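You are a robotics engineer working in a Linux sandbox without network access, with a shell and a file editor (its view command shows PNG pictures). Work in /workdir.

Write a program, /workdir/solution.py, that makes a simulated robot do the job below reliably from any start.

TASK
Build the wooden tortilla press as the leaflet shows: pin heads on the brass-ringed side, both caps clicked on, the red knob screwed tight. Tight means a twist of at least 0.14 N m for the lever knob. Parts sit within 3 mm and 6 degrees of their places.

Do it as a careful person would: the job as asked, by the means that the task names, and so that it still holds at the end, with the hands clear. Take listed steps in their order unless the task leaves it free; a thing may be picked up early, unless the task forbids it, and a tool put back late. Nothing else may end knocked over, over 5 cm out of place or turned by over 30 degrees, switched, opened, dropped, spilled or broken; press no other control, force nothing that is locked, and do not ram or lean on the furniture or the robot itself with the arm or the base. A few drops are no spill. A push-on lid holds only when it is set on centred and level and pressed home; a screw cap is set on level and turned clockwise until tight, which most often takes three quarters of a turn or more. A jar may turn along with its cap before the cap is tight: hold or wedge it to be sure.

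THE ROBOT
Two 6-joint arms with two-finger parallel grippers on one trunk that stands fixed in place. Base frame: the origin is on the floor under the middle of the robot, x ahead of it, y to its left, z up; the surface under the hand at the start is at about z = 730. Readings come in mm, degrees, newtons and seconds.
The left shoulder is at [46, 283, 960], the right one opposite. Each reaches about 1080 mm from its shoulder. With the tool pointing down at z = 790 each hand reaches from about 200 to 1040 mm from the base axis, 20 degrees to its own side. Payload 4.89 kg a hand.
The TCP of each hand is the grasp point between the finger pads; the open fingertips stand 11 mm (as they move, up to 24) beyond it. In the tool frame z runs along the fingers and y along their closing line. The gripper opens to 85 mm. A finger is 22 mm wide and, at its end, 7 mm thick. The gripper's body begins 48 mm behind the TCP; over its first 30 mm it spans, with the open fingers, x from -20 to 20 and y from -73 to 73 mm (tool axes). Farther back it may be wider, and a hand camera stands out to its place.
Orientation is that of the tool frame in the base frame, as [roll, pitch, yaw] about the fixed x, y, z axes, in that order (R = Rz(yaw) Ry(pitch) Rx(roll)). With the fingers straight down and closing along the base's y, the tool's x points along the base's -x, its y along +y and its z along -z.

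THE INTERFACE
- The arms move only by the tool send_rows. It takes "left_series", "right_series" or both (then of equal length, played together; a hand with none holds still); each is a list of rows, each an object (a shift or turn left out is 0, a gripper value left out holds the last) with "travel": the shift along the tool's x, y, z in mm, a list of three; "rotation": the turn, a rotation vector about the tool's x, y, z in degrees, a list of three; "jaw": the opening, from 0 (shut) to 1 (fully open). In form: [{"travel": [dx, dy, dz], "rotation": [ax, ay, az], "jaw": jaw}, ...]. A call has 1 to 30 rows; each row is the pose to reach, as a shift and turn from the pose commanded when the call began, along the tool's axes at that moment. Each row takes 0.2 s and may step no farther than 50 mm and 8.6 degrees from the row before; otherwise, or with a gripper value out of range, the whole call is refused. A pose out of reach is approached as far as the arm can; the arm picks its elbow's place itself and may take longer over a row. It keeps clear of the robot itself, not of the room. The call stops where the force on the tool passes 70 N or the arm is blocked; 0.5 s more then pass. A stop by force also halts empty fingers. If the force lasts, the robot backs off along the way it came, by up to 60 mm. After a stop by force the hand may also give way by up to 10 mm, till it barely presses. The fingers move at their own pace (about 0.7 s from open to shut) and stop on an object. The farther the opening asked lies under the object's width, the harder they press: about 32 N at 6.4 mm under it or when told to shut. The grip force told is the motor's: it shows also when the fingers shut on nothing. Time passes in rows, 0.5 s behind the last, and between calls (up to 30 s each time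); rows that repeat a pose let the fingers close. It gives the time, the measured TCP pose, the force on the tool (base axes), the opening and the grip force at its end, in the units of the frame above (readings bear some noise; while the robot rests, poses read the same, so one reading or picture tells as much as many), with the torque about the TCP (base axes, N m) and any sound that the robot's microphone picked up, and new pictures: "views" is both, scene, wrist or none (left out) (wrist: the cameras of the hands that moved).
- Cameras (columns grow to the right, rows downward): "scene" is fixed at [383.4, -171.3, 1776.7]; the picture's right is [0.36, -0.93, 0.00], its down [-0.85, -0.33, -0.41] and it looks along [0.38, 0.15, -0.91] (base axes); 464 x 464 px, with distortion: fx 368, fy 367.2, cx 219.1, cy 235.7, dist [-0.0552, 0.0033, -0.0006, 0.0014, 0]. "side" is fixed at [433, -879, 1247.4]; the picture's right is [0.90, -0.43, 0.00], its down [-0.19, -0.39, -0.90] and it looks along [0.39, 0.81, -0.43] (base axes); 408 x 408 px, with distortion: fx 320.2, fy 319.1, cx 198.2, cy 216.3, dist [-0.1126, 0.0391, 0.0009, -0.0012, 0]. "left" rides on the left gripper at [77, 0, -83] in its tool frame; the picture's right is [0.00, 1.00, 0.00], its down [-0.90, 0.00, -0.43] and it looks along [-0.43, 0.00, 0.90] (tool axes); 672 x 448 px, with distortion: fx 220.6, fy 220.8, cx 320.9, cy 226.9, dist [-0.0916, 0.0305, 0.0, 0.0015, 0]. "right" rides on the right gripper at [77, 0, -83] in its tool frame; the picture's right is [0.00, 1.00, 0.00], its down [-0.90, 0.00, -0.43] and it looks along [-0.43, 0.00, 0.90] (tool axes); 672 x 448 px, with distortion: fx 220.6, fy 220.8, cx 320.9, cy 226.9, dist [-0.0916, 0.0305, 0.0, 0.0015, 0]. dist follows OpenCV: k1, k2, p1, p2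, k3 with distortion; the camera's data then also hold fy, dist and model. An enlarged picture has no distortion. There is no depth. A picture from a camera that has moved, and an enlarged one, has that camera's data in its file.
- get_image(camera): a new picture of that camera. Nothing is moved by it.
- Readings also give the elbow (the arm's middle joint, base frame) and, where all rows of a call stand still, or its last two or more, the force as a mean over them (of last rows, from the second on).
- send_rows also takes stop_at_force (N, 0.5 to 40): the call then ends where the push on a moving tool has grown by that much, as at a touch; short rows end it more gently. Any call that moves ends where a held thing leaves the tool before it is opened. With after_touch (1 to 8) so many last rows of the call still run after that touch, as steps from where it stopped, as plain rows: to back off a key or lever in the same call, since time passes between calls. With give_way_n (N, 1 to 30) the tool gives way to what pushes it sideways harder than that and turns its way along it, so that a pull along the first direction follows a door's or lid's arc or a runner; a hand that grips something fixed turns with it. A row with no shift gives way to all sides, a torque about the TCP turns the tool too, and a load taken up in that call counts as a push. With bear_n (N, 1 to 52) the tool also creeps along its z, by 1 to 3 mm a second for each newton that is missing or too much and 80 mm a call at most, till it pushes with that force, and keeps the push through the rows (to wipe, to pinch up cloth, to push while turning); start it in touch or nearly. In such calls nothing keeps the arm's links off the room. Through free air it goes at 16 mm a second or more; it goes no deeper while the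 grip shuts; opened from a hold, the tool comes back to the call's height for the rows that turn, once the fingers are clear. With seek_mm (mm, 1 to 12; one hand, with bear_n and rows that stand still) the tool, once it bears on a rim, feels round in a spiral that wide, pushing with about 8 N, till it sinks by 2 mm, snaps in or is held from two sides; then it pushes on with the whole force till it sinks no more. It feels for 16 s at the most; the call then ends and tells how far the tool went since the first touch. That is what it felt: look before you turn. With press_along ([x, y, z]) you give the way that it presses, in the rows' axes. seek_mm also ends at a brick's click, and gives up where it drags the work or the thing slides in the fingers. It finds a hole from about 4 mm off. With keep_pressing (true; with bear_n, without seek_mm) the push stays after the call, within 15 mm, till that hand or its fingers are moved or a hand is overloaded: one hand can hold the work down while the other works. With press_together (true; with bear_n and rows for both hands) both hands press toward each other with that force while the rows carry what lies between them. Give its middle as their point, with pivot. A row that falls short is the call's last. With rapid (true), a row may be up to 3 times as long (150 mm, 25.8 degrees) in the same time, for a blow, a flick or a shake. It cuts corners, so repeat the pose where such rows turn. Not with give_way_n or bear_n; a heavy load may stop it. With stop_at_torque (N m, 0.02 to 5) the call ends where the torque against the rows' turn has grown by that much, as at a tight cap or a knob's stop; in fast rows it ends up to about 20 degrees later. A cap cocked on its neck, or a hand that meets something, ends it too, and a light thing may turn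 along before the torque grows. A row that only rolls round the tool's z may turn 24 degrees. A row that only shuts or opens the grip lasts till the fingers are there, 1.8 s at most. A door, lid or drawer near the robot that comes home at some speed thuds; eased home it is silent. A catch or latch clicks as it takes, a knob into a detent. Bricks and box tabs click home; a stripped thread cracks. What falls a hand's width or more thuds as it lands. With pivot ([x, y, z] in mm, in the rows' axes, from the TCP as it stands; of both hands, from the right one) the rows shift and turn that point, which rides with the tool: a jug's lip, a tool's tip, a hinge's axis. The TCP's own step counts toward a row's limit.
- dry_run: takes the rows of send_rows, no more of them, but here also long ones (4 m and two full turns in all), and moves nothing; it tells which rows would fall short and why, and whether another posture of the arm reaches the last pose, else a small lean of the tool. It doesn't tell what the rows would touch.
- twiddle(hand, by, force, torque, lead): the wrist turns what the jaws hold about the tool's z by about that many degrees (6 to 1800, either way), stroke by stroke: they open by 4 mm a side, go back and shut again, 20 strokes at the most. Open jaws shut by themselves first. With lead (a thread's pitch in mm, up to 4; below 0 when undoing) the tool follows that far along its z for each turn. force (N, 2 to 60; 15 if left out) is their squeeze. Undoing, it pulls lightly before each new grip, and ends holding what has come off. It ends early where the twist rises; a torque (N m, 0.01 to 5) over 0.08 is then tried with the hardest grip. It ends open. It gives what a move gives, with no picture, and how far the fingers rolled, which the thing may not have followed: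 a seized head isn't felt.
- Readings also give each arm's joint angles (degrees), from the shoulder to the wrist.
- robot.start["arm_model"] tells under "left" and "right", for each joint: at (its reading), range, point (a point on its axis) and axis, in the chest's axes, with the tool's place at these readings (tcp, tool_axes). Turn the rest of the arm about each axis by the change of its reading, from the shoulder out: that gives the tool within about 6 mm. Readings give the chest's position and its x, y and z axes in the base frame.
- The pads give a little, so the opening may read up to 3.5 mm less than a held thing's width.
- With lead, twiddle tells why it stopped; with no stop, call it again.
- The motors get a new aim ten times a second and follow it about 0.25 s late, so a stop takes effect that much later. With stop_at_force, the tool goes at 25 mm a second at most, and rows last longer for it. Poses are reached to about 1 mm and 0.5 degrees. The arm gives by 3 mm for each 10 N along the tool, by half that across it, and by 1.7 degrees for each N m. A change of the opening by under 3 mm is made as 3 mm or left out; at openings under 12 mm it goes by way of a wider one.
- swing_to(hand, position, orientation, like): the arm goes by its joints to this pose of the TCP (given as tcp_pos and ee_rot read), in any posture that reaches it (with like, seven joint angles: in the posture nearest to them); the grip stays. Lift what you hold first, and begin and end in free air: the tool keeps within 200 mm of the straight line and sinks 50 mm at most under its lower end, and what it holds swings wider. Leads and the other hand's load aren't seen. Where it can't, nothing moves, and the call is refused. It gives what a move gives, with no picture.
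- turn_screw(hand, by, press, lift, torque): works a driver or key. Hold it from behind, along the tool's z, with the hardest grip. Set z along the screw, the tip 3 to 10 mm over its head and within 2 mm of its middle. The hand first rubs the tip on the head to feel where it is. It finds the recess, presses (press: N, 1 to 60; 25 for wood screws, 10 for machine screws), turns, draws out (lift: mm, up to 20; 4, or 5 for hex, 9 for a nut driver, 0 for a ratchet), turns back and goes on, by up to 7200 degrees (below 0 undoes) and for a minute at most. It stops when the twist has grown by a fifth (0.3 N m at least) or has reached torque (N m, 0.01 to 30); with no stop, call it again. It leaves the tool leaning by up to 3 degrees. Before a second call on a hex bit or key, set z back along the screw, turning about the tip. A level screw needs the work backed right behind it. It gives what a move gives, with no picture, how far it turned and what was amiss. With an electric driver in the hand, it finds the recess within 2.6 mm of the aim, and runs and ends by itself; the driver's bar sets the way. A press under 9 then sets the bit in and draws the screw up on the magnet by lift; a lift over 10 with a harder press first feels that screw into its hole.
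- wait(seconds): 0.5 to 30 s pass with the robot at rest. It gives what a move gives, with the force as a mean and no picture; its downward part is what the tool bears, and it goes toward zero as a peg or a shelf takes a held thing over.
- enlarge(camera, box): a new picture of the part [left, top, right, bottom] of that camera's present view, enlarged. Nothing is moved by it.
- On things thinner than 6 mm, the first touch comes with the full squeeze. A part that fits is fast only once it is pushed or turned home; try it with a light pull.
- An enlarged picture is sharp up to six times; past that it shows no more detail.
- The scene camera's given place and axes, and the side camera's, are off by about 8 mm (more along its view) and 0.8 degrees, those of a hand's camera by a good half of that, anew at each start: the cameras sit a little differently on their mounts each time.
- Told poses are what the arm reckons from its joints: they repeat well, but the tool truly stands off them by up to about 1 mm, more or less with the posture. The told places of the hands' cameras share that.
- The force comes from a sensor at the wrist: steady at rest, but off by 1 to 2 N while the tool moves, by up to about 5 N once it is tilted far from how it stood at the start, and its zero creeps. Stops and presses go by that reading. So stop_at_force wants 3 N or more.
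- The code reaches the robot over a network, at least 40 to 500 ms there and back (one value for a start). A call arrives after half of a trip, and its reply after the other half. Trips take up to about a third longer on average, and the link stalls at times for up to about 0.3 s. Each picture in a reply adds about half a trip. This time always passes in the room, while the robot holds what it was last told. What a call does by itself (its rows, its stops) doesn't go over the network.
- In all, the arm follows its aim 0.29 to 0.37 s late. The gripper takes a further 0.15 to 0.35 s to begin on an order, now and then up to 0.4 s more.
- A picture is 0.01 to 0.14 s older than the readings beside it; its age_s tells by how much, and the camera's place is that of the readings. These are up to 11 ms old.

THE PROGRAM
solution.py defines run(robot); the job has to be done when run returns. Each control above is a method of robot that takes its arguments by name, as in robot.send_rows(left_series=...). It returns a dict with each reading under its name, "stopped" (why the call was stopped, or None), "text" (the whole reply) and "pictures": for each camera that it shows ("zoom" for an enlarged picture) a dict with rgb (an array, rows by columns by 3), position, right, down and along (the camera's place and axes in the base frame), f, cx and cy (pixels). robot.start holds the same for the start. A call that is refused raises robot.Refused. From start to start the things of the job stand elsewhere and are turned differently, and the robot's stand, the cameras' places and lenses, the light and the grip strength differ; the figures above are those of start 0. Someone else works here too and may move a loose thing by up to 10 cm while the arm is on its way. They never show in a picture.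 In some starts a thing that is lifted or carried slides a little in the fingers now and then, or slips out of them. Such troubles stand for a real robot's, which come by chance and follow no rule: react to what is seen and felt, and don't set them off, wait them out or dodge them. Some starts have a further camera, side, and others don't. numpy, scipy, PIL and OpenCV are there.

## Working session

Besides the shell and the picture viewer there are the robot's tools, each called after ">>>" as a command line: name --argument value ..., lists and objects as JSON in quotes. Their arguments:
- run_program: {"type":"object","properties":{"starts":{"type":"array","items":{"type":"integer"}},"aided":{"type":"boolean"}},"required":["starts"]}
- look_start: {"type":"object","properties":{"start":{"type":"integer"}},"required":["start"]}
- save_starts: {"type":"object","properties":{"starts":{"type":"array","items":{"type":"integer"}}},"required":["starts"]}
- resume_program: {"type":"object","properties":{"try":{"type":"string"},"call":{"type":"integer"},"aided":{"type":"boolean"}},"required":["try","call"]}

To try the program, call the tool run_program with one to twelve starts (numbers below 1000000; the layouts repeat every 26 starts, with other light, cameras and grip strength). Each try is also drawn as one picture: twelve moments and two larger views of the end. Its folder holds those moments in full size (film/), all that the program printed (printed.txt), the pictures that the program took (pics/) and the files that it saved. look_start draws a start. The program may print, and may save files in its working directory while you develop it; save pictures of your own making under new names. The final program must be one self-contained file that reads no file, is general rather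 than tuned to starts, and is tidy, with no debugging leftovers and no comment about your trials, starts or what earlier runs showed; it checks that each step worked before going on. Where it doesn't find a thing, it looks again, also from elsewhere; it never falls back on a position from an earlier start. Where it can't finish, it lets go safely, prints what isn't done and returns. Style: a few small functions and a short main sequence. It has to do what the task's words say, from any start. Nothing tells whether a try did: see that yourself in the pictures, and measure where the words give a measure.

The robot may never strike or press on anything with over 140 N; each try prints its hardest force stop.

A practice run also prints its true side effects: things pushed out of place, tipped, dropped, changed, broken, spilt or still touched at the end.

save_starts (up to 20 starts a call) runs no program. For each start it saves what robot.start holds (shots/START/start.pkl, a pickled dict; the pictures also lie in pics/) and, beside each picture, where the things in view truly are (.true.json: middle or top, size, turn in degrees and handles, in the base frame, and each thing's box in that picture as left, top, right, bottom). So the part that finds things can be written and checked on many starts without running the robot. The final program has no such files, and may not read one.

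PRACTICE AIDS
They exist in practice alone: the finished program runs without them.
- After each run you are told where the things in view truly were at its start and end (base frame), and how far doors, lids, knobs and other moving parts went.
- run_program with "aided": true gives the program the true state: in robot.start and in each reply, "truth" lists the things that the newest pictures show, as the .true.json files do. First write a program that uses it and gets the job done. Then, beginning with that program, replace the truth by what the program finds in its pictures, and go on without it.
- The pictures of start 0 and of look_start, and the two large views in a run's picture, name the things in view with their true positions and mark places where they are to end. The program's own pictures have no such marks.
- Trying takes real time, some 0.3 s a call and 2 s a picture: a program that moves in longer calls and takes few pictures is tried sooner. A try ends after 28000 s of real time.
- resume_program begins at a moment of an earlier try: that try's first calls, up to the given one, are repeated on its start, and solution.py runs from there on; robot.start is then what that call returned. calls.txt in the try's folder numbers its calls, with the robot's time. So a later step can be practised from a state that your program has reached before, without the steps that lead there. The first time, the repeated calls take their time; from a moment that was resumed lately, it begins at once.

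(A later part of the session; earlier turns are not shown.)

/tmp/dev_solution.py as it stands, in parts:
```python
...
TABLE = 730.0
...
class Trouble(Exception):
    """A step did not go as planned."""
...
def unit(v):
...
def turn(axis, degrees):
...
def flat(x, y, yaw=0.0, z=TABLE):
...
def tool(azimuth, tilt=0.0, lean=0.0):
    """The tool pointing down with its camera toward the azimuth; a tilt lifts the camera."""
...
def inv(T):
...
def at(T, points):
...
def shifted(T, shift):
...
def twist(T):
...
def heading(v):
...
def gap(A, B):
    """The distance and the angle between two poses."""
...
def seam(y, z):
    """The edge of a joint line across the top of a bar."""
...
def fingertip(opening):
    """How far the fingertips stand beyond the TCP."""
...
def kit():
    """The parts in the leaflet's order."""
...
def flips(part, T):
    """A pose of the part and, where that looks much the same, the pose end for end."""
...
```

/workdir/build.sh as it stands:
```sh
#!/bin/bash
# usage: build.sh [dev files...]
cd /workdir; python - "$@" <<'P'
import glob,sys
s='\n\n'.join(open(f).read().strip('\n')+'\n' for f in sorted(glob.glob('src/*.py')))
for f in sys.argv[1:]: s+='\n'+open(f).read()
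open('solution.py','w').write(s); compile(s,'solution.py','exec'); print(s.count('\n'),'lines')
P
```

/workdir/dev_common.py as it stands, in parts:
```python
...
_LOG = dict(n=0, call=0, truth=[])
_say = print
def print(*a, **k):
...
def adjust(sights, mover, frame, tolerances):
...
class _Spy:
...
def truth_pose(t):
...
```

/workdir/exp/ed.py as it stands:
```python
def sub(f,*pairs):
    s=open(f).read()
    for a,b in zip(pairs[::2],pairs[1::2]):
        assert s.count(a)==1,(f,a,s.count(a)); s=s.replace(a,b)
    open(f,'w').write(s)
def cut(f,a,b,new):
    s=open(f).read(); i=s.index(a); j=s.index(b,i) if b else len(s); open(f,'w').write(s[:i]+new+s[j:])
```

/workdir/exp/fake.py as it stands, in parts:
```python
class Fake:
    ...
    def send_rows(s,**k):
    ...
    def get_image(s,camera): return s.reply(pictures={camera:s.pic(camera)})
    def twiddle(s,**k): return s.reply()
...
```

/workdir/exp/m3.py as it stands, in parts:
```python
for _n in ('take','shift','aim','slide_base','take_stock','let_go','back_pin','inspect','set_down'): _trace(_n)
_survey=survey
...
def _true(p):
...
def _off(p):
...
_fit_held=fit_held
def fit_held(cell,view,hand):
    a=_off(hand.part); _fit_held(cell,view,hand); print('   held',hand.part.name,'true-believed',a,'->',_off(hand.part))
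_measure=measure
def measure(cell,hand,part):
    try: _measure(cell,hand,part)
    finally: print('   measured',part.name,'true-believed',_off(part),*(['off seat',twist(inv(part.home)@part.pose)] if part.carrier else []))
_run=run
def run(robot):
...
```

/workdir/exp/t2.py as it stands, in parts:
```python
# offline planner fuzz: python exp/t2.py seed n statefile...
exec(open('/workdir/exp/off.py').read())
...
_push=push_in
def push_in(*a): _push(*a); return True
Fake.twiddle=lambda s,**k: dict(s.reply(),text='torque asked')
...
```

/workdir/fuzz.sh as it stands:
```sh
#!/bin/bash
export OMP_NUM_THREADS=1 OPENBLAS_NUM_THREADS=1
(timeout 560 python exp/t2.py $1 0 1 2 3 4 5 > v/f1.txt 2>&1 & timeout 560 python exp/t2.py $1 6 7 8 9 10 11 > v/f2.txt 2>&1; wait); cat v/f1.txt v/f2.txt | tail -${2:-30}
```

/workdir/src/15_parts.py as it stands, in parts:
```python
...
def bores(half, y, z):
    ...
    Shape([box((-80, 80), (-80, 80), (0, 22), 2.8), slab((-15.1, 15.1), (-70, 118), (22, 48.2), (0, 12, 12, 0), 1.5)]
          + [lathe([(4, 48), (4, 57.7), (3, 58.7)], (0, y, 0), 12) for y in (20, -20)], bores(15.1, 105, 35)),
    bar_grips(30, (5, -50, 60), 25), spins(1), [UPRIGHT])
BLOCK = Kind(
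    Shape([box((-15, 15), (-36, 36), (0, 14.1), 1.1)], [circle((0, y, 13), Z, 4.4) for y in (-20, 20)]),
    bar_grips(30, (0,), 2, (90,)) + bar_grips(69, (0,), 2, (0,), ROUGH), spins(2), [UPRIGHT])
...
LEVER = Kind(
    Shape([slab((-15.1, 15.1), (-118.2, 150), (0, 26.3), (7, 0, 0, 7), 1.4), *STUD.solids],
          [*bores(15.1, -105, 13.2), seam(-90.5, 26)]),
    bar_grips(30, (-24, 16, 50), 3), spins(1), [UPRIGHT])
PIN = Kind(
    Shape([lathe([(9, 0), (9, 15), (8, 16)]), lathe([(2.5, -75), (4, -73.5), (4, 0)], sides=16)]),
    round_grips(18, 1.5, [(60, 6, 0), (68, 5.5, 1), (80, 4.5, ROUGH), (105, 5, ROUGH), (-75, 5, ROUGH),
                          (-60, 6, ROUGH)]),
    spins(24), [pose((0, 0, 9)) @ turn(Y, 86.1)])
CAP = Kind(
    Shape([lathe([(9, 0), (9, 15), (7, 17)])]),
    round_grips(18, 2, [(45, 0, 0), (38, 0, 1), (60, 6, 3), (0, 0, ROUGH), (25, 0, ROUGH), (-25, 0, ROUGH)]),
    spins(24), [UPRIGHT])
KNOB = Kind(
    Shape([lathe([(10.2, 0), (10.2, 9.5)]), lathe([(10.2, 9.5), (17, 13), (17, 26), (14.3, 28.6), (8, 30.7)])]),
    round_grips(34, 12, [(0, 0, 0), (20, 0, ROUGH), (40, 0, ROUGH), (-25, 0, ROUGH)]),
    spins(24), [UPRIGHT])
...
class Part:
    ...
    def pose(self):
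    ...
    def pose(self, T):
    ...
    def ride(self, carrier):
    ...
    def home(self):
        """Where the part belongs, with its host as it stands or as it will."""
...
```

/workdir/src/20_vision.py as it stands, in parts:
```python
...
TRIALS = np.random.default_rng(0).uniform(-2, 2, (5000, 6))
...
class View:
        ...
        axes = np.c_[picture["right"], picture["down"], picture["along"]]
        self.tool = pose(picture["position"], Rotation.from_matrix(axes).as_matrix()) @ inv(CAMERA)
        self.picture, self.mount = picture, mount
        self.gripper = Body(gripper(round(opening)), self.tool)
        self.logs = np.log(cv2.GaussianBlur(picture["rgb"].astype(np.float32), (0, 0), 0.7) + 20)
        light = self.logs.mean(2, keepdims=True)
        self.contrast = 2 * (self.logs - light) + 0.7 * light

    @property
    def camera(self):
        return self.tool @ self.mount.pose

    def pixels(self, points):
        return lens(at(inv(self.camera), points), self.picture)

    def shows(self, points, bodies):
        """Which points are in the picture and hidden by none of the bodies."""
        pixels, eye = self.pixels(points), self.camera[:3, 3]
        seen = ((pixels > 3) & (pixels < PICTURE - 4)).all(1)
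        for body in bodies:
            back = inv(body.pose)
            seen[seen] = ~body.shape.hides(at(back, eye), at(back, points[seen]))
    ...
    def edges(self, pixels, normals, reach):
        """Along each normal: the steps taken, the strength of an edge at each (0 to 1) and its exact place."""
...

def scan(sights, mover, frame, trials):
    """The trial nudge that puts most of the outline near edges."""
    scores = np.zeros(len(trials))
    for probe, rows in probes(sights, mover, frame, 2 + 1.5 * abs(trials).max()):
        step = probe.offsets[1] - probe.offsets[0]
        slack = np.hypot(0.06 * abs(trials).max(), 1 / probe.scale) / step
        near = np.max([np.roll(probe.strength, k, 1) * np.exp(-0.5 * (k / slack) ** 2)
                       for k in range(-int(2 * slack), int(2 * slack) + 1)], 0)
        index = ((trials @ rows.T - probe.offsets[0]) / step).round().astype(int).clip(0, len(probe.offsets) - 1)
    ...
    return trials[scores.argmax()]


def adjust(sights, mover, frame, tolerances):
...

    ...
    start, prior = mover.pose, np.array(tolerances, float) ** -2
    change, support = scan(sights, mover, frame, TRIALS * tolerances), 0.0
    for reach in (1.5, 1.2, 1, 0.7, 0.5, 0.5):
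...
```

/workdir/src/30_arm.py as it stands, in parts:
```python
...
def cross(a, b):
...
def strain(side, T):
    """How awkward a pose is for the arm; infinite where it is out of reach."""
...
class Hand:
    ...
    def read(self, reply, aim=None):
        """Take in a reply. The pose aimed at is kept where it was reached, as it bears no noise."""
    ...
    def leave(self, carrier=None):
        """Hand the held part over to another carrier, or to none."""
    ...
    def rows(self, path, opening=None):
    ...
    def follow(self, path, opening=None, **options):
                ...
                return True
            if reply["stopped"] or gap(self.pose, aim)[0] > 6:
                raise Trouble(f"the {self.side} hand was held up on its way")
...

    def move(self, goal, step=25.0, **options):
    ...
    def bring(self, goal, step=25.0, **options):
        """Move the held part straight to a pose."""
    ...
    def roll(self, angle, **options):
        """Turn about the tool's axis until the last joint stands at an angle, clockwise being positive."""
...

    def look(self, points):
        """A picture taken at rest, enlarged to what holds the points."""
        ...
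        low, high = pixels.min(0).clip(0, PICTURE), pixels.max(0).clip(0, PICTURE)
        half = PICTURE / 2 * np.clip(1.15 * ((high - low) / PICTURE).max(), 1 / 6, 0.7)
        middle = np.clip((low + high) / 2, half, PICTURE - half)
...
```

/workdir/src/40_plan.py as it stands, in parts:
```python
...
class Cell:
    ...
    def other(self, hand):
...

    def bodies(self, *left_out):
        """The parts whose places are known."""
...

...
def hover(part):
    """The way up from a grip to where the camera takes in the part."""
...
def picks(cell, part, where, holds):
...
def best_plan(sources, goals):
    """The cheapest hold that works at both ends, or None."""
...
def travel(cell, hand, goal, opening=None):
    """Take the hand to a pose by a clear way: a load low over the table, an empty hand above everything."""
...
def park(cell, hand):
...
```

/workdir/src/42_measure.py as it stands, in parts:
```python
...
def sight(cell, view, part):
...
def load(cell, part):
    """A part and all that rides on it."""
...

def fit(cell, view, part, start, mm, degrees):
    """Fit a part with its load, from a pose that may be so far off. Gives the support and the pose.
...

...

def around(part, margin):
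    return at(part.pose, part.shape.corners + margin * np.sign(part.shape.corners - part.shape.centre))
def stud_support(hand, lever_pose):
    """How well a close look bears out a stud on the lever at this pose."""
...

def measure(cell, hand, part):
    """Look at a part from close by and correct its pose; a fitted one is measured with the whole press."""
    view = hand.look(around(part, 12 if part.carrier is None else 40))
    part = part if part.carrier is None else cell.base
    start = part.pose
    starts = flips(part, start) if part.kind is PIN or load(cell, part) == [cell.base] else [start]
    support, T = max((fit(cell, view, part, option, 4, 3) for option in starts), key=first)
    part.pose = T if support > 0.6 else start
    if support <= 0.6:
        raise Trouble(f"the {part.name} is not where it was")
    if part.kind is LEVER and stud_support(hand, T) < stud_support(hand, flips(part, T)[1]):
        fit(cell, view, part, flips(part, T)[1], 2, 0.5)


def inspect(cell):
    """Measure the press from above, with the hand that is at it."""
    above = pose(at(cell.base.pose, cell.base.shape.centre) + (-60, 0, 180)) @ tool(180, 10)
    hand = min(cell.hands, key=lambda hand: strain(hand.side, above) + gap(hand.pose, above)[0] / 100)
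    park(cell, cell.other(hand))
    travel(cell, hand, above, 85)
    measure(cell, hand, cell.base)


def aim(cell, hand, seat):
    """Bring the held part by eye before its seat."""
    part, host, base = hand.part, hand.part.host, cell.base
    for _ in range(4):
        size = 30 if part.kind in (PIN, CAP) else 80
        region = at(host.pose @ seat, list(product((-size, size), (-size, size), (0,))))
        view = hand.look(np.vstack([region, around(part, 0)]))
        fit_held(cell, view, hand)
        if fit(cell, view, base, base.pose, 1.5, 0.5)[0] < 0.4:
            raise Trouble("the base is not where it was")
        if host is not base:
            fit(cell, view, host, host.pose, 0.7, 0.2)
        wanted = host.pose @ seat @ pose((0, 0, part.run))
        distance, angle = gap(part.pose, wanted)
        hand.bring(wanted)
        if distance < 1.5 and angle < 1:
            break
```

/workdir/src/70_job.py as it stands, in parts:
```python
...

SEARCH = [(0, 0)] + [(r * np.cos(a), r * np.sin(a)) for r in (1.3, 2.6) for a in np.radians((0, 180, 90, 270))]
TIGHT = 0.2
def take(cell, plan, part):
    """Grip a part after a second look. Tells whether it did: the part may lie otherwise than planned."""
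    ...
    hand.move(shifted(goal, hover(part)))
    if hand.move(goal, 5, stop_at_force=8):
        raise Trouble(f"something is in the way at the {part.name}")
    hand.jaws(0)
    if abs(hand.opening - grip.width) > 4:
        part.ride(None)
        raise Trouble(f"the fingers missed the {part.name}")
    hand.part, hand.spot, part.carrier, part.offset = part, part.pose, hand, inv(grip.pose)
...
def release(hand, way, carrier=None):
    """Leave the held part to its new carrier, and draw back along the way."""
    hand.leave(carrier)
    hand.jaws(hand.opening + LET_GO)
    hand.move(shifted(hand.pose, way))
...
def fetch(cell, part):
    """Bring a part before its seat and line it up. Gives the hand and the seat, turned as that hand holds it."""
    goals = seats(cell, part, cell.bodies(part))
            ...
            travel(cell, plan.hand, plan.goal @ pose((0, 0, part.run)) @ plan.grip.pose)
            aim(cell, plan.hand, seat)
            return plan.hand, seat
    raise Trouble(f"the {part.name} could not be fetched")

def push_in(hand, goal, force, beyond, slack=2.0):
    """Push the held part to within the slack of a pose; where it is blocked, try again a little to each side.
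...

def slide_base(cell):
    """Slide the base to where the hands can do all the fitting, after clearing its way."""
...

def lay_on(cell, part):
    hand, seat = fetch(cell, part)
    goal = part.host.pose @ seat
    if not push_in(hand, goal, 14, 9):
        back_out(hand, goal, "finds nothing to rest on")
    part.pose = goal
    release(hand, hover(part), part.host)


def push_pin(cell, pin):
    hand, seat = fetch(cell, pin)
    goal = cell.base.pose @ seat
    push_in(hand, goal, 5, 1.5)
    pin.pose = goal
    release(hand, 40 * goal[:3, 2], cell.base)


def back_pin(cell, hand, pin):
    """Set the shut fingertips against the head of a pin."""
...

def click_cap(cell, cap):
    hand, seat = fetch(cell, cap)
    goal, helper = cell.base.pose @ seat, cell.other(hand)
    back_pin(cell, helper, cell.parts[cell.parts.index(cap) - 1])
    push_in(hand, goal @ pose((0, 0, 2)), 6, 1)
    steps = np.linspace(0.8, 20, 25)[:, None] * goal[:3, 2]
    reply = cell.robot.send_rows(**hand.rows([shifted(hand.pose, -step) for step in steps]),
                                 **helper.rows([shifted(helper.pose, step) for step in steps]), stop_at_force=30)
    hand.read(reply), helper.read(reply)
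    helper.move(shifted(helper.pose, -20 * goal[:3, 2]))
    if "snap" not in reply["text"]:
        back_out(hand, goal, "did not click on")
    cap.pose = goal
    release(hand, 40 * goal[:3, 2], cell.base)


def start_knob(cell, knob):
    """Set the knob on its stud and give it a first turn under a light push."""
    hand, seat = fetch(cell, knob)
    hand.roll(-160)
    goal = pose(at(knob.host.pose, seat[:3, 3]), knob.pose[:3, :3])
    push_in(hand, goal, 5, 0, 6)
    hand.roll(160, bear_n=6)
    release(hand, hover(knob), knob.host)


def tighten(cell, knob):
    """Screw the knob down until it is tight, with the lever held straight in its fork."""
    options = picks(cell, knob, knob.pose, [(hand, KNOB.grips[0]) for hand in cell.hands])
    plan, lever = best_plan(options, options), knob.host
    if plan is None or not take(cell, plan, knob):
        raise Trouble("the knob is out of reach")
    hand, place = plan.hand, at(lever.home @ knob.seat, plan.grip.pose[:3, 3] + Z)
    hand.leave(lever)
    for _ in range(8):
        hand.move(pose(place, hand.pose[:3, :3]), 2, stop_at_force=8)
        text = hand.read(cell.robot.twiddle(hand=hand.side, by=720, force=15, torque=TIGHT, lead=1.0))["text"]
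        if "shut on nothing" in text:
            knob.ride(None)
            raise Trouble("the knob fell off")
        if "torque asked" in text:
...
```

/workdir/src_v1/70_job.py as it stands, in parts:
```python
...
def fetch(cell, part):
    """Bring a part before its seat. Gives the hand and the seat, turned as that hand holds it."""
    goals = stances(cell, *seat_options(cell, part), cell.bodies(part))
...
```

```bash
cd /workdir && rm -rf src_v2 && cp -r src src_v2 && cat > /tmp/e.py <<'E'
exec(open('exp/ed.py').read())
sub('src/15_parts.py',
'''(0, y, 0), 12) for y in (20, -20)], bores(15.1, 105, 35)),''',
'''(0, y, 0), 12) for y in (20, -20)],
          [*bores(15.1, 105, 35), seam(90, 48)]),''',
'''    @property
    def loose(self):''','''    @property
    def big(self):
        return self.shape.radius > 100

    @property
    def loose(self):''')
sub('src/20_vision.py',
'''def scan(sights, mover, frame, trials):
    """The trial nudge that puts most of the outline near edges."""
    scores = np.zeros(len(trials))
''','''def scan(sights, mover, frame, tolerances):
    """The trial nudge that puts most of the outline near edges; a small one is preferred."""
    trials, scores = TRIALS * tolerances, -0.5 * (TRIALS ** 2).sum(1)
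''',
'scan(sights, mover, frame, TRIALS * tolerances)','scan(sights, mover, frame, tolerances)')
sub('src/30_arm.py',
'gap(self.pose, aim)[0] > 6:','gap(self.pose, aim)[0] > 20:',
'def look(self, points):','def look(self, points, widest=0.7):',
'1 / 6, 0.7)','1 / 6, widest)')
cut('src/42_measure.py','def fit(cell','def around','''def fit(cell, view, part, start, mm, degrees, alone=False):
    """Fit a part, alone or with its load, from a pose that may be so far off. Gives the support and the pose.
    The height of a big part on the table is left free, to take up the arm's own error."""
    free = part.big and part.carrier is None
    part.pose = shifted(start, (TABLE - start[2, 3]) * Z) if free else start
    tolerances = mm, mm, 1.5 if free else 0.5, 0.05, 0.05, degrees
    sights = [sight(cell, view, body) for body in ([part] if alone else load(cell, part))]
    return adjust(sights, part, pose(at(part.pose, part.shape.centre)), tolerances), part.pose


def fit_held(cell, view, hand):
    """Fit the part between the pads; it may have slid down, and a long one along and askew. Gives the support."""
    part, start, normal = hand.part, hand.part.pose, hand.pose[:3, 1]
    level = unit(np.cross(normal, Z))
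    frame = pose(at(hand.pose, (0, 0, fingertip(hand.opening) - 11)), np.c_[level, normal, np.cross(level, normal)])
    slid = 3 if part.big or part.kind is BLOCK else 0.5, 0.3, 3, 0.5, 0.3 if part.kind in (CAP, KNOB) else 2.5, 0.5
    fits = []
    for tolerances, doubt in (((0.5, 0.3, 0.5, 0.5, 0.3, 0.5), 0.0), (slid, 0.02)):
        part.pose = start
        fits.append((adjust([sight(cell, view, part)], part, frame, tolerances) - doubt, part.pose))
    support, part.pose = max(fits, key=first)
    return support


''')
cut('src/42_measure.py','def measure(cell',None,'''def measure(cell, hand, part):
    """Look at a part from close by and correct its pose; a fitted one is measured with the whole press."""
    view = hand.look(around(part, 12 if part.carrier is None else 40))
    part = part if part.carrier is None else cell.base
    start = part.pose
    starts = flips(part, start) if part.kind is PIN or load(cell, part) == [cell.base] else [start]
    support, T = max((fit(cell, view, part, option, 4, 3) for option in starts), key=first)
    part.pose = T if support > 0.6 else start
    if support <= 0.6:
        raise Trouble(f"the {part.name} is not where it was")
    if part.kind is LEVER and stud_support(hand, T) < stud_support(hand, flips(part, T)[1]):
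        fit(cell, view, part, flips(part, T)[1], 2, 0.5)
    return view


def inspect(cell):
    """Measure the press from above, with the hand that is at it, and how the lid and the lever lie on it."""
    above = pose(at(cell.base.pose, cell.base.shape.centre) + (-60, 0, 180)) @ tool(180, 10)
    hand = min(cell.hands, key=lambda hand: strain(hand.side, above) + gap(hand.pose, above)[0] / 100)
    park(cell, cell.other(hand))
    travel(cell, hand, above, 85)
    view = measure(cell, hand, cell.base)
    for part in load(cell, cell.base):
        if part.big:
            start = part.pose if part is cell.base else flat(*part.pose[:2, 3], heading(part.pose[:3, 0]), part.home[2, 3])
            fit(cell, view, part, start, 2, 1, alone=True)


def aim(cell, hand, seat):
    """Bring the held part by eye before its seat. Gives the seat's pose."""
    part, base = hand.part, cell.base
    size = 30 if part.kind in (PIN, CAP) else 80
    for _ in range(4):
        region = at(part.host.pose @ seat, list(product((-size, size), (-size, size), (0,))))
        view = hand.look(np.vstack([region, around(part, 0)]), 1.0 if part.big else 0.7)
        if fit_held(cell, view, hand) < 0.62:
            raise Trouble(f"the {part.name} has shifted in the fingers")
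        if fit(cell, view, base, base.pose, 1.5, 0.5)[0] < 0.4:
            raise Trouble("the base is not where it was")
        wanted = part.host.pose @ seat @ pose((0, 0, part.run))
        distance, angle = gap(part.pose, wanted)
        hand.bring(wanted)
        if distance < 1.5 and angle < 1:
            break
    return part.host.pose @ seat
''')
f='src/70_job.py'
sub(f,'''SEARCH = [(0, 0)] + [(r * np.cos(a), r * np.sin(a)) for r in (1.3, 2.6) for a in np.radians((0, 180, 90, 270))]''',
'''SEARCH = [(0, 0), (1.4, 0), (-1.4, 0), (0, 1.4), (0, -1.4), (2.8, 0), (-2.8, 0), (0, 2.8), (0, -2.8)]''',
'''    if hand.move(goal, 5, stop_at_force=8):
        raise Trouble(f"something is in the way at the {part.name}")
''','''    if hand.move(goal, 5, stop_at_force=8):
        if gap(hand.pose, goal)[0] > 4:
            raise Trouble(f"something is in the way at the {part.name}")
        hand.move(shifted(hand.pose, 2 * Z))
''',
'''    """Bring a part before its seat and line it up. Gives''','''    """Bring a part before its seat. Gives''',
'''            aim(cell, plan.hand, seat)
''','')
cut(f,'def push_in(','def slide_base','''def push_in(cell, hand, seat, force, near, far):
    """Line the held part up and push it in, to end between two heights over its seat.
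    Where it is blocked before, try again a little to one side. Tells whether it met something."""
    part = hand.part
    for x, y in SEARCH:
        goal = aim(cell, hand, seat)
        hand.bring(goal @ pose((x, y, part.run)))
        met = hand.bring(goal @ pose((x, y, far)), 2, stop_at_force=force)
        if (inv(goal) @ part.pose)[2, 3] < near:
            return met
        hand.bring(goal @ pose((x, y, part.run)), 8)
        hand.bring(goal @ pose((0, 0, part.run)))
    raise Trouble(f"the {part.name} does not go in")


def back_out(hand, why):
    hand.bring(hand.part.pose @ pose((0, 0, hand.part.run)), 8)
    raise Trouble(f"the {hand.part.name} {why}")


def take_fitted(cell, part, grips):
    """Grip a part where it sits on the press. Gives the hand."""
    options = picks(cell, part, part.pose, product(cell.hands, grips))
    plan = best_plan(options, options)
    if plan is None or not take(cell, plan, part):
        raise Trouble(f"the {part.name} is out of reach")
    return plan.hand


def true_up(cell, part):
    """Shift the lid or the lever on the press until it lies straight at its seat."""
    for _ in range(3):
        if (abs(twist(inv(part.home) @ part.pose))[[0, 1, 5]] < (1.5, 1.0, 0.7)).all():
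            return
        hand = take_fitted(cell, part, part.kind.grips)
        hand.bring(part.home)
        release(hand, hover(part), part.host)
        inspect(cell)


''')
cut(f,'def lay_on(','def back_pin','''def lay_on(cell, part):
    hand, seat = fetch(cell, part)
    if not push_in(cell, hand, seat, 14, 6, -9):
        back_out(hand, "finds nothing to rest on")
    part.pose = part.host.pose @ seat
    release(hand, hover(part), part.host)


def push_pin(cell, pin):
    true_up(cell, cell.before(pin))
    hand, seat = fetch(cell, pin)
    push_in(cell, hand, seat, 5, 4, -3)
    pin.pose = cell.base.pose @ seat
    release(hand, 40 * pin.pose[:3, 2], cell.base)


''')
cut(f,'def click_cap(','STEPS =','''def click_cap(cell, cap):
    hand, seat = fetch(cell, cap)
    helper = cell.other(hand)
    back_pin(cell, helper, cell.before(cap))
    push_in(cell, hand, seat, 6, 5, 1)
    outward = cap.home[:3, 2]
    steps = np.linspace(0.8, 20, 25)[:, None] * outward
    reply = cell.robot.send_rows(**hand.rows([shifted(hand.pose, -step) for step in steps]),
                                 **helper.rows([shifted(helper.pose, step) for step in steps]), stop_at_force=30)
    hand.read(reply), helper.read(reply)
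    helper.move(shifted(helper.pose, -20 * outward))
    if "snap" not in reply["text"]:
        back_out(hand, "did not click on")
    cap.pose = cell.base.pose @ seat
    release(hand, 40 * outward, cell.base)


def start_knob(cell, knob):
    """Set the knob on its stud and give it a first turn under a light push."""
    hand, _ = fetch(cell, knob)
    hand.roll(-160)
    seat = knob.seat @ turn(Z, heading((inv(knob.host.pose) @ knob.pose)[:3, 0]))
    push_in(cell, hand, seat, 5, 8, 0)
    hand.roll(160, bear_n=6)
    knob.pose = shifted(knob.home, 5 * Z)
    release(hand, hover(knob), knob.host)


def tighten(cell, knob):
    """Screw the knob down until it is tight, with the lever held straight in its fork."""
    hand, lever = take_fitted(cell, knob, KNOB.grips[:1]), knob.host
    place = at(lever.home @ knob.seat, KNOB.grips[0].pose[:3, 3] + Z)
    hand.leave(lever)
    for _ in range(8):
        hand.move(pose(place, hand.pose[:3, :3]), 2, stop_at_force=8)
        text = hand.read(cell.robot.twiddle(hand=hand.side, by=720, force=15, torque=TIGHT, lead=1.0))["text"]
        if "shut on nothing" in text:
            knob.ride(None)
            raise Trouble("the knob fell off")
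        if "torque asked" in text:
            hand.move(shifted(hand.pose, hover(knob)))
            knob.pose = knob.home
            inspect(cell)
            return true_up(cell, lever)
    raise Trouble("the knob does not get tight")


''')
sub('src/40_plan.py','''    def bodies(self, *left_out):''','''    def before(self, part):
        return self.parts[self.parts.index(part) - 1]

    def bodies(self, *left_out):''')
sub('exp/m3.py',"'inspect','set_down')","'set_down','true_up')",
"a=_off(hand.part); _fit_held(cell,view,hand); print('   held',hand.part.name,'true-believed',a,'->',_off(hand.part))",
"a=_off(hand.part); s=_fit_held(cell,view,hand); print('   held',hand.part.name,'true-believed',a,'->',_off(hand.part),'base',_off(cell.base)); return s",
"try: _measure(cell,hand,part)","try: return _measure(cell,hand,part)",
"_run=run","""_inspect=inspect
def inspect(cell):
    print(f">> #{_LOG['call']} inspect"); _inspect(cell)
    for p in load(cell,cell.base)[1:]:
        if p.big:
            t,b=_true(p),_true(cell.base)
            rel=(at(inv(flat(*b['centre'][:2],b['yaw'])),t['centre'])-at(p.seat,p.shape.centre))[:2] if t and b else '?'
            print('   lies',p.name,twist(inv(p.home)@p.pose)[[0,1,5]],'true',rel)
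_run=run""")
E
python /tmp/e.py && ./build.sh dev_common.py exp/m3.py && cat exp/load.py exp/fake.py
```

```text
1474 lines
import glob,pickle,sys,time
for f in sorted(glob.glob('/workdir/src/*.py')): exec(compile(open(f).read(),f,'exec'))
np.set_printoptions(precision=2, suppress=True, linewidth=160)
from mont import mont
from PIL import Image
class Fake:
    class Refused(Exception): pass
    def __init__(s,start,truth=None):
        s.start=dict(start,truth=truth); s.T={d:pose(start[d+'_tcp_pos'],Rotation.from_euler('xyz',start[d+'_ee_rot'],degrees=True).as_matrix()) for d in SIDES}
        s.w={d:85. for d in SIDES}; s.t=0; s.pics=0; s.expect=lambda d:0
    def reply(s,**k):
        r=dict(stopped=None,text='snap',**k)
        for d in SIDES:
            r[d+'_tcp_pos']=s.T[d][:3,3].tolist(); r[d+'_ee_rot']=Rotation.from_matrix(s.T[d][:3,:3]).as_euler('xyz',degrees=True).tolist(); r[d+'_grip_width']=s.w[d]; r[d+'_force']=[0,0,0]; r[d+'_torque']=[0,0,0]
        return r
    def send_rows(s,**k):
        for d in SIDES:
            rows=k.get(d+'_series')
            if not rows: continue
            assert len(rows)<=30
            T0=P=s.T[d]
            for r in rows:
                T=T0@nudge(np.r_[r['travel'],r['rotation']]); a,b=gap(P,T); assert a<=50 and b<=(8.6 if a>.01 else 24),(a,b); P=T
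                q=joints(d,T); assert q is not None and abs(q[5])<175,(d,T,q)
                if 'jaw' in r: s.w[d]=r['jaw']*85 if r['jaw']>0 else s.expect(d)
            s.T[d]=T; n=len(rows)
        s.t+=n*.2+.5
        return s.reply()
    def pic(s,d):
        s.pics+=1; C=s.T[d]@CAMERA
        return dict(rgb=np.zeros((448,672,3),np.uint8),position=C[:3,3],right=C[:3,0],down=C[:3,1],along=C[:3,2],f=400,cx=336,cy=224)
    def enlarge(s,camera,box): return s.reply(pictures={'zoom':s.pic(camera)})
    def get_image(s,camera): return s.reply(pictures={camera:s.pic(camera)})
    def twiddle(s,**k): return s.reply()
    def wait(s,**k): return s.reply()
```

```bash
cd /workdir && cat > /tmp/e.py <<'E'
exec(open('exp/ed.py').read())
sub('src/42_measure.py','''            raise Trouble("the base is not where it was")
''','''            raise Trouble("the base is not where it was")
        if part.host is not base:
            fit(cell, view, part.host, part.host.pose, 0.7, 0.2)
''')
sub('src/70_job.py',
'''        part.ride(None)
        raise Trouble(f"the fingers missed''','''        part.ride(part.carrier if part.big else None)
        raise Trouble(f"the fingers missed''',
'''    """Leave the held part to its new carrier, and draw back along the way."""
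    hand.leave(carrier)
''','''    """Open the fingers and draw back along the way; a held part is left to its new carrier."""
    if hand.part:
        hand.leave(carrier)
''',
'''    """Grip a part where it sits on the press. Gives the hand."""''','''    """Grip a part that is to stay on the press. Gives the hand."""''',
'''        raise Trouble(f"the {part.name} is out of reach")
    return plan.hand
''','''        raise Trouble(f"the {part.name} is out of reach")
    plan.hand.leave(part.host)
    return plan.hand
''',
'''        hand.bring(part.home)
        release(hand, hover(part), part.host)
''','''        hand.move(part.home @ inv(part.pose) @ hand.pose)
        part.pose = part.home
        release(hand, hover(part))
''',
'''    hand.leave(lever)
''','')
sub('exp/t2.py','def push_in(*a): _push(*a); return True','def push_in(*a): _push(*a); return True')
E
python /tmp/e.py && ./build.sh dev_common.py exp/m3.py && ./fuzz.sh 0
```

```text
1478 lines
0 site[711. -42.]12 base:l0 lid:l1 pin:l3 cap:r4 block:r2 lever:r2 pin:l3 cap:r3 knob:r1 knob:r3 sim 391 cpu 13
1 site[764. -73.]24 base:r0 lid:l2 pin:l6 cap:r3 block:r2 lever:r12 lever:r3 pin:l3 cap:r3 knob:r3 knob:r8 sim 425 cpu 16
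2 site[813. -83.]12 base:l0 lid:l2 pin:r8 cap:r6 cap:l3 block:r2 lever:r4 lever:r3 pin:l3 pin:r3 cap:r8 cap:l4 knob:r0 knob:l0 sim 567 cpu 72
3 site[ 726. -176.]0 base:r0 lid:l2 pin:l3 cap:r3 block:r4 lever:r4 pin:l3 cap:r3 knob:r1 knob:r1 sim 413 cpu 7
4 site[826. -52.]0 lid:l15 lid:l1 pin:l3 pin:r3 cap:l4 block:r3 lever:r19 lever:r3 pin:l3 pin:r3 cap:r8 cap:l6 knob:r0 knob:l0 sim 562 cpu 57
5 site[ 723. -140.]12 block:l2 base:r0 lid:l1 pin:l3 cap:r5 block:r2 lever:r2 pin:l3 cap:r3 knob:r1 knob:r3 sim 432 cpu 19
6 site[ 821. -168.]12 base:r0 lid:l6 lid:l2 pin:r3 cap:l6 block:r2 lever:r3 pin:l4 pin:r4 cap:l4 knob:r6 knob:r0 knob:r0 sim 514 cpu 19
7 site[ 715. -135.]0 base:r0 lid:l1 pin:l4 cap:r3 block:r2 lever:r2 pin:l3 cap:r3 knob:r6 knob:r1 knob:r1 sim 418 cpu 18
8 site[ 714. -109.]12 base:r0 lid:l1 pin:l3 cap:r7 block:r2 lever:r2 pin:l3 cap:r3 knob:r2 knob:r4 sim 423 cpu 11
9 site[ 710. -102.]24 cap:r1 base:r0 lid:l3 lid:l1 pin:l4 cap:r4 block:r2 lever:r3 pin:l3 cap:r3 knob:r0 knob:r0 sim 470 cpu 34
10 site[ 716. -196.]12 base:r0 lid:l4 pin:l3 cap:r3 block:r2 lever:r2 pin:l3 cap:r3 knob:r0 knob:r0 sim 417 cpu 8
11 site[723. -86.]24 cap:r0 knob:l2 base:r0 lid:l1 pin:l4 cap:r3 block:r2 lever:r2 pin:l3 cap:r3 knob:r1 knob:r2 sim 470 cpu 39
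```

```bash
cd /workdir && cat > /tmp/e.py <<'E'
exec(open('exp/ed.py').read())
cut('exp/m3.py','_run=run',None,'''_run=run
def _verdict(robot):
    things=robot.get_image(camera='scene').get('truth',[])+_LOG['truth']
    b=next((t for t in things if t['name']=='press base'),None)
    if not b: return
    parts=kit(); base=parts[0]; base.pose=flat(*b['centre'][:2],b['yaw']); out=[]
    for p in parts[1:]:
        c=at(p.home,p.shape.centre); T=[t for t in things if truth_pose(t)[0] is p.kind]
        T=[t for t in T if np.linalg.norm(c-t['centre'])<20][:1]
        out.append(f"{p.name.split()[-1]} "+(','.join(f'{v:.0f}' for v in (T[0]['centre']-c)@base.pose[:3,:3]).replace('-0','0') if T else 'OFF'))
    _say('end:','; '.join(out))
def run(robot):
    try: _run(_Spy(robot))
    finally:
        _say('calls',_LOG['call'],'t',_LOG['last']['time_s']); _verdict(robot)
''')
E
python /tmp/e.py && ./build.sh dev_common.py exp/m3.py
```

```text
1488 lines
```

>>> run_program --starts '[1,2,7,8,9,10]' --aided true

```text
start 1: the program ran to its end; ended at 1048 s after 394 calls; force stops 0; side effects: none; picture: runs/022_start1/film.png
truly, at the start (base frame, mm): press base middle [904.0, -103.0, 790.0], turned -95.0 degrees; press lid middle [916.0, 192.0, 759.0], turned -180.0 degrees; pressure block middle [822.0, -273.0, 737.0], turned 91.0 degrees; press lever middle [972.0, -360.0, 749.0], turned -178.0 degrees; hinge pin middle [707.0, 124.0, 737.0], turned 12.0 degrees; hinge pin middle [803.0, 198.0, 737.0], turned 16.0 degrees; lever knob middle [705.0, -390.0, 745.0], turned 111.0 degrees; pin cap middle [780.0, -326.0, 738.0], turned -159.0 degrees; pin cap middle [872.0, -360.0, 738.0], turned -158.0 degrees
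truly, at the end (base frame, mm): press base middle [744.0, -68.0, 790.0], turned -128.0 degrees; press lid middle [759.0, -79.0, 787.0], turned -129.0 degrees; pressure block middle [744.0, -67.0, 813.0], turned 51.0 degrees; press lever middle [756.0, -79.0, 839.0], turned -129.0 degrees; hinge pin middle [829.0, -131.0, 792.0], turned -39.0 degrees; hinge pin middle [663.0, -2.0, 832.0], turned -40.0 degrees; lever knob middle [846.0, -151.0, 862.0], turned -71.0 degrees; pin cap middle [636.0, -36.0, 833.0], turned -38.0 degrees; pin cap middle [802.0, -165.0, 793.0], turned 141.0 degrees; domino box middle [450.0, -780.0, 775.0], turned 4.0 degrees
#159 the lever slipped out of the fingers
#183 the lever is not where it was
#217 the lever has shifted in the fingers
calls 393 t 1048.2
end: lid -1,0,0; pin 0,1,-1; cap 0,0,0; block -1,-1,0; lever 1,0,0; pin 1,1,-1; cap 1,0,0; knob 3,-1,1

start 2: the program ran to its end; ended at 1039 s after 372 calls; force stops 0; side effects: none; picture: runs/022_start2/film.png
truly, at the start (base frame, mm): press base middle [833.0, -83.0, 790.0], turned 72.0 degrees; press lid middle [931.0, 176.0, 759.0], turned 7.0 degrees; pressure block middle [715.0, -316.0, 737.0], turned 143.0 degrees; press lever middle [823.0, -471.0, 749.0], turned -77.0 degrees; hinge pin middle [710.0, 98.0, 737.0], turned 8.0 degrees; hinge pin middle [794.0, 220.0, 737.0], turned 37.0 degrees; lever knob middle [885.0, -309.0, 745.0], turned 32.0 degrees; pin cap middle [945.0, -262.0, 738.0], turned 25.0 degrees; pin cap middle [1001.0, -316.0, 738.0], turned -98.0 degrees
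truly, at the end (base frame, mm): press base middle [817.0, -86.0, 790.0], turned 96.0 degrees; press lid middle [797.0, -88.0, 787.0], turned 95.0 degrees; pressure block middle [816.0, -86.0, 813.0], turned 95.0 degrees; press lever middle [800.0, -86.0, 839.0], turned 96.0 degrees; hinge pin middle [921.0, -78.0, 832.0], turned -175.0 degrees; hinge pin middle [712.0, -98.0, 792.0], turned -174.0 degrees; lever knob middle [685.0, -98.0, 862.0], turned -176.0 degrees; pin cap middle [917.0, -35.0, 833.0], turned -174.0 degrees; pin cap middle [708.0, -55.0, 792.0], turned 6.0 degrees; domino box middle [450.0, -730.0, 775.0], turned 4.0 degrees
calls 371 t 1038.4
end: lid 0,1,0; pin 2,1,-1; cap 2,0,-1; block 0,1,0; lever 2,1,0; pin 0,1,-1; cap 0,0,0; knob 2,1,1

start 7: the program ran to its end; ended at 995 s after 415 calls; force stops 0; side effects: none; picture: runs/022_start7/film.png
truly, at the start (base frame, mm): press base middle [835.0, -135.0, 790.0], turned -91.0 degrees; press lid middle [876.0, 149.0, 759.0], turned -98.0 degrees; pressure block middle [844.0, -275.0, 737.0], turned -124.0 degrees; press lever middle [815.0, -405.0, 749.0], turned -76.0 degrees; hinge pin middle [685.0, 136.0, 737.0], turned -1.0 degrees; hinge pin middle [738.0, 124.0, 737.0], turned 10.0 degrees; lever knob middle [860.0, -505.0, 745.0], turned -76.0 degrees; pin cap middle [877.0, 5.0, 738.0], turned -120.0 degrees; pin cap middle [986.0, -408.0, 738.0], turned 173.0 degrees
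truly, at the end (base frame, mm): press base middle [717.0, -135.0, 790.0], turned -79.0 degrees; press lid middle [732.0, -128.0, 804.0], turned -79.0 degrees; pressure block middle [844.0, -275.0, 737.0], turned -124.0 degrees; press lever middle [815.0, -405.0, 749.0], turned -76.0 degrees; hinge pin middle [685.0, 136.0, 737.0], turned -1.0 degrees; hinge pin middle [738.0, 124.0, 737.0], turned 10.0 degrees; lever knob middle [860.0, -505.0, 745.0], turned -76.0 degrees; pin cap middle [877.0, 5.0, 738.0], turned -120.0 degrees; pin cap middle [986.0, -408.0, 738.0], turned 173.0 degrees; domino box middle [400.0, -780.0, 775.0], turned 4.0 degrees
#92 the left hand was held up on its way
#138 not found: lid
#183 not found: lid
#229 not found: lid
#275 not found: lid
#321 not found: lid
#366 not found: lid
#412 not found: lid
#414 fitting the lid, fitting the lid pin, fitting the lid cap, fitting the block, fitting the lever, fitting the lever pin, fitting the lever cap, fitting the knob, tightening the knob
calls 414 t 994.4
end: lid -4,-3,17; pin OFF; cap OFF; block OFF; lever OFF; pin OFF; cap OFF; knob OFF

start 8: the program ran to its end; ended at 919 s after 364 calls; force stops 0; side effects: none; picture: runs/022_start8/film.png
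truly, at the start (base frame, mm): press base middle [814.0, -79.0, 790.0], turned -85.0 degrees; press lid middle [879.0, 158.0, 759.0], turned 25.0 degrees; pressure block middle [820.0, -231.0, 737.0], turned 65.0 degrees; press lever middle [765.0, -436.0, 749.0], turned 145.0 degrees; hinge pin middle [666.0, 164.0, 737.0], turned -16.0 degrees; hinge pin middle [736.0, 210.0, 737.0], turned 13.0 degrees; lever knob middle [907.0, -241.0, 745.0], turned -90.0 degrees; pin cap middle [961.0, -245.0, 738.0], turned -15.0 degrees; pin cap middle [648.0, -260.0, 738.0], turned -120.0 degrees
truly, at the end (base frame, mm): press base middle [716.0, -113.0, 790.0], turned -74.0 degrees; press lid middle [734.0, -107.0, 787.0], turned -74.0 degrees; pressure block middle [716.0, -112.0, 813.0], turned 106.0 degrees; press lever middle [732.0, -108.0, 839.0], turned -74.0 degrees; hinge pin middle [615.0, -139.0, 832.0], turned 16.0 degrees; hinge pin middle [816.0, -82.0, 792.0], turned 16.0 degrees; lever knob middle [844.0, -76.0, 862.0], turned 32.0 degrees; pin cap middle [627.0, -181.0, 833.0], turned -164.0 degrees; pin cap middle [828.0, -123.0, 792.0], turned 16.0 degrees; domino box middle [400.0, -730.0, 775.0], turned 4.0 degrees
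#199 the lever has shifted in the fingers
calls 363 t 919.1
end: lid -1,0,0; pin 0,0,-1; cap 0,0,-1; block -1,0,0; lever 0,1,0; pin 0,1,-1; cap 0,1,0; knob 0,1,1

start 9: the program ran to its end; ended at 398 s after 165 calls; force stops 0; side effects: none; picture: runs/022_start9/film.png
truly, at the start (base frame, mm): press base middle [850.0, -132.0, 790.0], turned -88.0 degrees; press lid middle [906.0, 129.0, 759.0], turned 73.0 degrees; pressure block middle [679.0, -299.0, 737.0], turned -65.0 degrees; press lever middle [794.0, -428.0, 749.0], turned 68.0 degrees; hinge pin middle [681.0, 146.0, 737.0], turned 8.0 degrees; hinge pin middle [749.0, 94.0, 737.0], turned 16.0 degrees; lever knob middle [764.0, -279.0, 745.0], turned -38.0 degrees; pin cap middle [677.0, -148.0, 738.0], turned -163.0 degrees; pin cap middle [795.0, -526.0, 738.0], turned -149.0 degrees
truly, at the end (base frame, mm): press base middle [731.0, -163.0, 790.0], turned -88.0 degrees; press lid middle [750.0, -162.0, 787.0], turned -88.0 degrees; pressure block middle [679.0, -299.0, 737.0], turned -65.0 degrees; press lever middle [794.0, -428.0, 749.0], turned 68.0 degrees; hinge pin middle [681.0, 146.0, 737.0], turned 8.0 degrees; hinge pin middle [749.0, 94.0, 737.0], turned 16.0 degrees; lever knob middle [764.0, -279.0, 745.0], turned -38.0 degrees; pin cap middle [659.0, -1.0, 738.0], turned -28.0 degrees; pin cap middle [795.0, -526.0, 738.0], turned -149.0 degrees; tortilla press leaflet middle [1153.0, -338.0, 863.0], turned -91.0 degrees
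#97 no clear way for the right hand
#106 no clear way for the right hand
#115 no clear way for the right hand
#124 no clear way for the right hand
#134 no clear way for the right hand
#143 no clear way for the right hand
#152 no clear way for the right hand
#161 no clear way for the right hand
#164 fitting the lid pin, fitting the lid cap, fitting the block, fitting the lever, fitting the lever pin, fitting the lever cap, fitting the knob, tightening the knob
calls 164 t 397.7
end: lid 0,0,0; pin OFF; cap OFF; block OFF; lever OFF; pin OFF; cap OFF; knob OFF

start 10: the program ran to its end; ended at 712 s after 252 calls; force stops 0; side effects: none; picture: runs/022_start10/film.png
truly, at the start (base frame, mm): press base middle [796.0, -166.0, 790.0], turned -98.0 degrees; press lid middle [889.0, 171.0, 759.0], turned 1.0 degrees; pressure block middle [880.0, -311.0, 737.0], turned 88.0 degrees; press lever middle [793.0, -447.0, 749.0], turned -89.0 degrees; hinge pin middle [684.0, 43.0, 737.0], turned 21.0 degrees; hinge pin middle [737.0, 174.0, 737.0], turned 42.0 degrees; lever knob middle [801.0, -553.0, 745.0], turned 175.0 degrees; pin cap middle [736.0, -14.0, 738.0], turned 27.0 degrees; pin cap middle [793.0, -322.0, 738.0], turned -42.0 degrees
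truly, at the end (base frame, mm): press base middle [718.0, -196.0, 790.0], turned -86.0 degrees; press lid middle [737.0, -195.0, 787.0], turned -86.0 degrees; pressure block middle [718.0, -196.0, 813.0], turned 94.0 degrees; press lever middle [733.0, -195.0, 839.0], turned -86.0 degrees; hinge pin middle [612.0, -201.0, 832.0], turned 4.0 degrees; hinge pin middle [822.0, -186.0, 792.0], turned 4.0 degrees; lever knob middle [849.0, -187.0, 862.0], turned 64.0 degrees; pin cap middle [825.0, -230.0, 792.0], turned 4.0 degrees; pin cap middle [615.0, -244.0, 832.0], turned -176.0 degrees; domino box middle [400.0, -780.0, 775.0], turned 4.0 degrees
calls 251 t 711.5
end: lid 0,0,0; pin 0,-1,-1; cap 1,-1,-1; block 0,0,0; lever 0,-1,0; pin 0,-1,-1; cap 0,-1,-1; knob 0,-1,1
```

```bash
cd /workdir && ./lg.sh 022_start7 38 96 | cut -c1-190; echo; ./lg.sh 022_start9 76 107 | cut -c1-190
```

```text
== checkpoint lay_on lid call 40
>> #40 take [left cost 0.6 grip 0.0 to [715.1 -135. 755.4]] lid
fit o003 f358 lid sup 0.9 [-0.1 0.3 -0.1 -0.0 -0.0 -0.0]
measured lid err [0.1 -0.6 -0.2] t0
#46 {8} l p[861.9 150.9 778.5] F[0.4 -0.4 1.] w46.4
>> #48 aim left
fit o004 f254 lid sup 0.9 [0.1 0.6 0.5 0.0 -0.0 0.1]
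fit o004 f254 lid sup 0.9 [-0.1 0.6 -0.2 0.0 0.4 0.1]
held lid err [0. -1.1 0.9] t0 -> [-0.6 -1.1 0.4] t0 base [-0.2 -0. 2.] t0
fit o004 f254 base sup 0.9 [-0.1 0.5 0.4 -0. 0. -0.0]
fit o005 f254 lid sup 0.9 [0.0 0.0 0.0 0.0 0. -0.0]
fit o005 f254 lid sup 0.9 [0.0 0.0 0.0 0.0 0. -0.0]
held lid err [-1.2 -0.9 0.1] t0 -> [-1.2 -0.9 0.1] t0 base [-0.7 -0.2 -0.9] t0
fit o005 f254 base sup 0.9 [0.1 0.1 0.1 -0. 0. 0.]
#56 {14} l p[719.9 -134.3 851.8] F[0.8 -0.7 -4.] w30.0
#57 {14} l p[718.5 -135.4 820.7] F[-1.4 -1.8 -3.6] w30.0 row 20 : touch
>> #59 aim left
fit o006 f254 lid sup 0.4 [0.5 -0.4 -0.0 0.0 -0.2 0.6]
fit o006 f254 lid sup 0.8 [-0.2 4.2 -1.8 7.4 0.2 0.0]
held lid err [-1.6 -0.5 2.2] t10 -> [-1.9 -0.7 1.9] t10 base [0.2 -0.2 -0.7] t0
fit o006 f254 base sup 0.9 [-0.1 0.2 0.2 -0. -0. -0.0]
fit o007 f245 lid sup 0.8 [0.0 0.0 0.2 0.3 -0.1 0.0]
fit o007 f245 lid sup 0.9 [-0.0 0.1 0.6 2.2 0.2 -0.0]
held lid err [-1.8 -0.5 2.4] t2 -> [-0.8 -0.3 1.] t2 base [-0.1 -0.3 -0.8] t0
fit o007 f245 base sup 0.9 [-0.1 -0.0 0.4 -0. -0. 0.1]
fit o008 f240 lid sup 0.9 [0.3 0.1 0.8 -0.0 -0.4 0.0]
fit o008 f240 lid sup 0.9 [-0.0 -0.0 -0.0 -0.0 0.0 0.0]
held lid err [-0.2 -0.2 1.1] t1 -> [-0.4 -0.2 0.3] t1 base [0. -0.4 -0.9] t0
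fit o008 f240 base sup 0.9 [-0.3 -0.2 -0.5 0. -0. 0.0]
fit o009 f239 lid sup 0.9 [-0.0 -0.0 0.0 0. 0.0 0.0]
fit o009 f239 lid sup 0.9 [-0.0 -0.0 0.0 0.0 0. 0.0]
held lid err [-0.7 -0.1 0.1] t0 -> [-0.6 -0.1 0.1] t0 base [0.4 -0.7 0.1] t0
fit o009 f239 base sup 0.9 [-0.0 0.2 -0.4 0. -0. 0.0]
#73 {14} l p[723.9 -134.3 851.4] F[0.8 -0.6 -5.5] w30.0
#74 {14} l p[722.4 -135.3 821.1] F[-1.6 -1.7 -1.7] w30.0 row 20 : touch
>> #76 aim left
fit o010 f239 lid sup 0.4 [0.0 0.1 -0.0 0.0 0.2 0.3]
fit o010 f239 lid sup 0.8 [-0.2 3.9 -2.0 7.8 0.1 0.0]
held lid err [-1.5 -1. 2.1] t9 -> [-1.2 -1.2 1.9] t9 base [0.2 -0.8 -0.] t0
fit o010 f239 base sup 0.9 [-0.0 0.0 -0.8 0. -0.0 -0.0]
fit o011 f240 lid sup 0.9 [0.2 0.0 0.6 0.4 -0.2 -0.0]
fit o011 f240 lid sup 0.9 [-0.1 -0.2 -0.1 0.9 0.2 -0.1]
held lid err [-0.3 -0.4 1.5] t5 -> [0.4 -0.3 1.3] t5 base [0.1 -0.9 0.3] t0
fit o011 f240 base sup 0.9 [-0.0 -0.0 -0.7 -0. -0. -0.0]
fit o012 f240 lid sup 0.9 [0.4 0.4 1.0 0.0 -0.4 -0.0]
fit o012 f240 lid sup 0.9 [-0.0 0.1 -0.0 0.0 0. -0.0]
held lid err [0.1 -0.5 1.1] t5 -> [-0.3 -0.3 0.] t5 base [0.1 -0.9 0.2] t0
fit o012 f240 base sup 0.7 [0.3 -0.1 -0.4 0. -0. -0.0]
fit o013 f240 lid sup 0.9 [0.0 0.0 0.0 0.0 -0.0 0.]
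fit o013 f240 lid sup 0.9 [0.0 0.0 0.1 0.1 -0.0 0.0]
held lid err [-0.6 -0.7 0.6] t5 -> [-0.6 -0.7 0.4] t5 base [0.2 -0.6 -0.1] t0
fit o013 f240 base sup 0.7 [-0.1 0.0 -0.2 0. -0. 0.0]
#90 {14} l p[725.3 -130.2 850.4] F[1.5 -0.5 -5.7] w30.0
#91 {14} l p[725.7 -131.6 821.8] F[-2.7 0.2 -1.9] w30.0 row 19 : touch
Setback: the left hand was held up on its way
>> #92 let_go
>> #93 set_down left
#94 {12} l p[725.1 -128.6 821.6] F[0.9 0.8 -2.9] w30.0 row 9 : touch
>> #95 take_stock
== checkpoint survey call 95

#80 {14} r p[740.2 -161.7 852.] F[0.9 0. -6.7] w30.1
#81 {14} r p[739.8 -161.5 820.7] F[-1.3 1.6 -0.5] w30.1 row 19 : touch
>> #83 aim right
fit o007 f262 lid sup 0.5 [-0.5 -0.5 -0.1 -0.0 0.4 -0.5]
fit o007 f262 lid sup 0.8 [-0.4 5.4 -1.4 7.4 0.4 0.1]
held lid err [-1.4 -0.1 3.1] t10 -> [-2.8 -0.4 2.3] t10 base [0.7 -0.9 -0.2] t0
fit o007 f262 base sup 0.8 [-0.1 0.8 -0.9 0. -0. -0.0]
fit o008 f269 lid sup 0.8 [0.1 0.1 0.1 0.1 -0.1 0.0]
fit o008 f269 lid sup 0.9 [0.3 -0.0 1.5 2.4 -0.2 -0.1]
held lid err [-1.9 -0.8 2.3] t2 -> [-0.7 -0.4 -0.1] t2 base [-0.2 -1.1 0.4] t0
fit o008 f269 base sup 0.9 [-0.0 0.1 -0.3 0. 0. 0.0]
fit o009 f268 lid sup 0.9 [0. -0.0 0.0 -0.0 0.0 0.0]
fit o009 f268 lid sup 0.9 [-0. -0.0 0. -0.1 0.0 0.0]
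held lid err [-0.3 -0.1 0.5] t1 -> [-0.3 -0.1 0.5] t1 base [-0.3 -1.1 -0.1] t0
fit o009 f268 base sup 0.9 [0.0 0.1 -0.4 0. 0. 0.0]
#94 {14} r p[744.4 -162.6 849.8] F[1. 0.1 -6.6] w30.1
#95 {14} r p[745.2 -162.5 805.6] F[0.2 0.2 -5.3] w30.1 row 27 : touch
>> #97 inspect
Setback: no clear way for the right hand
>> #97 let_go
>> #99 take_stock
== checkpoint survey call 99
Setback: no clear way for the right hand
>> #106 let_go
```

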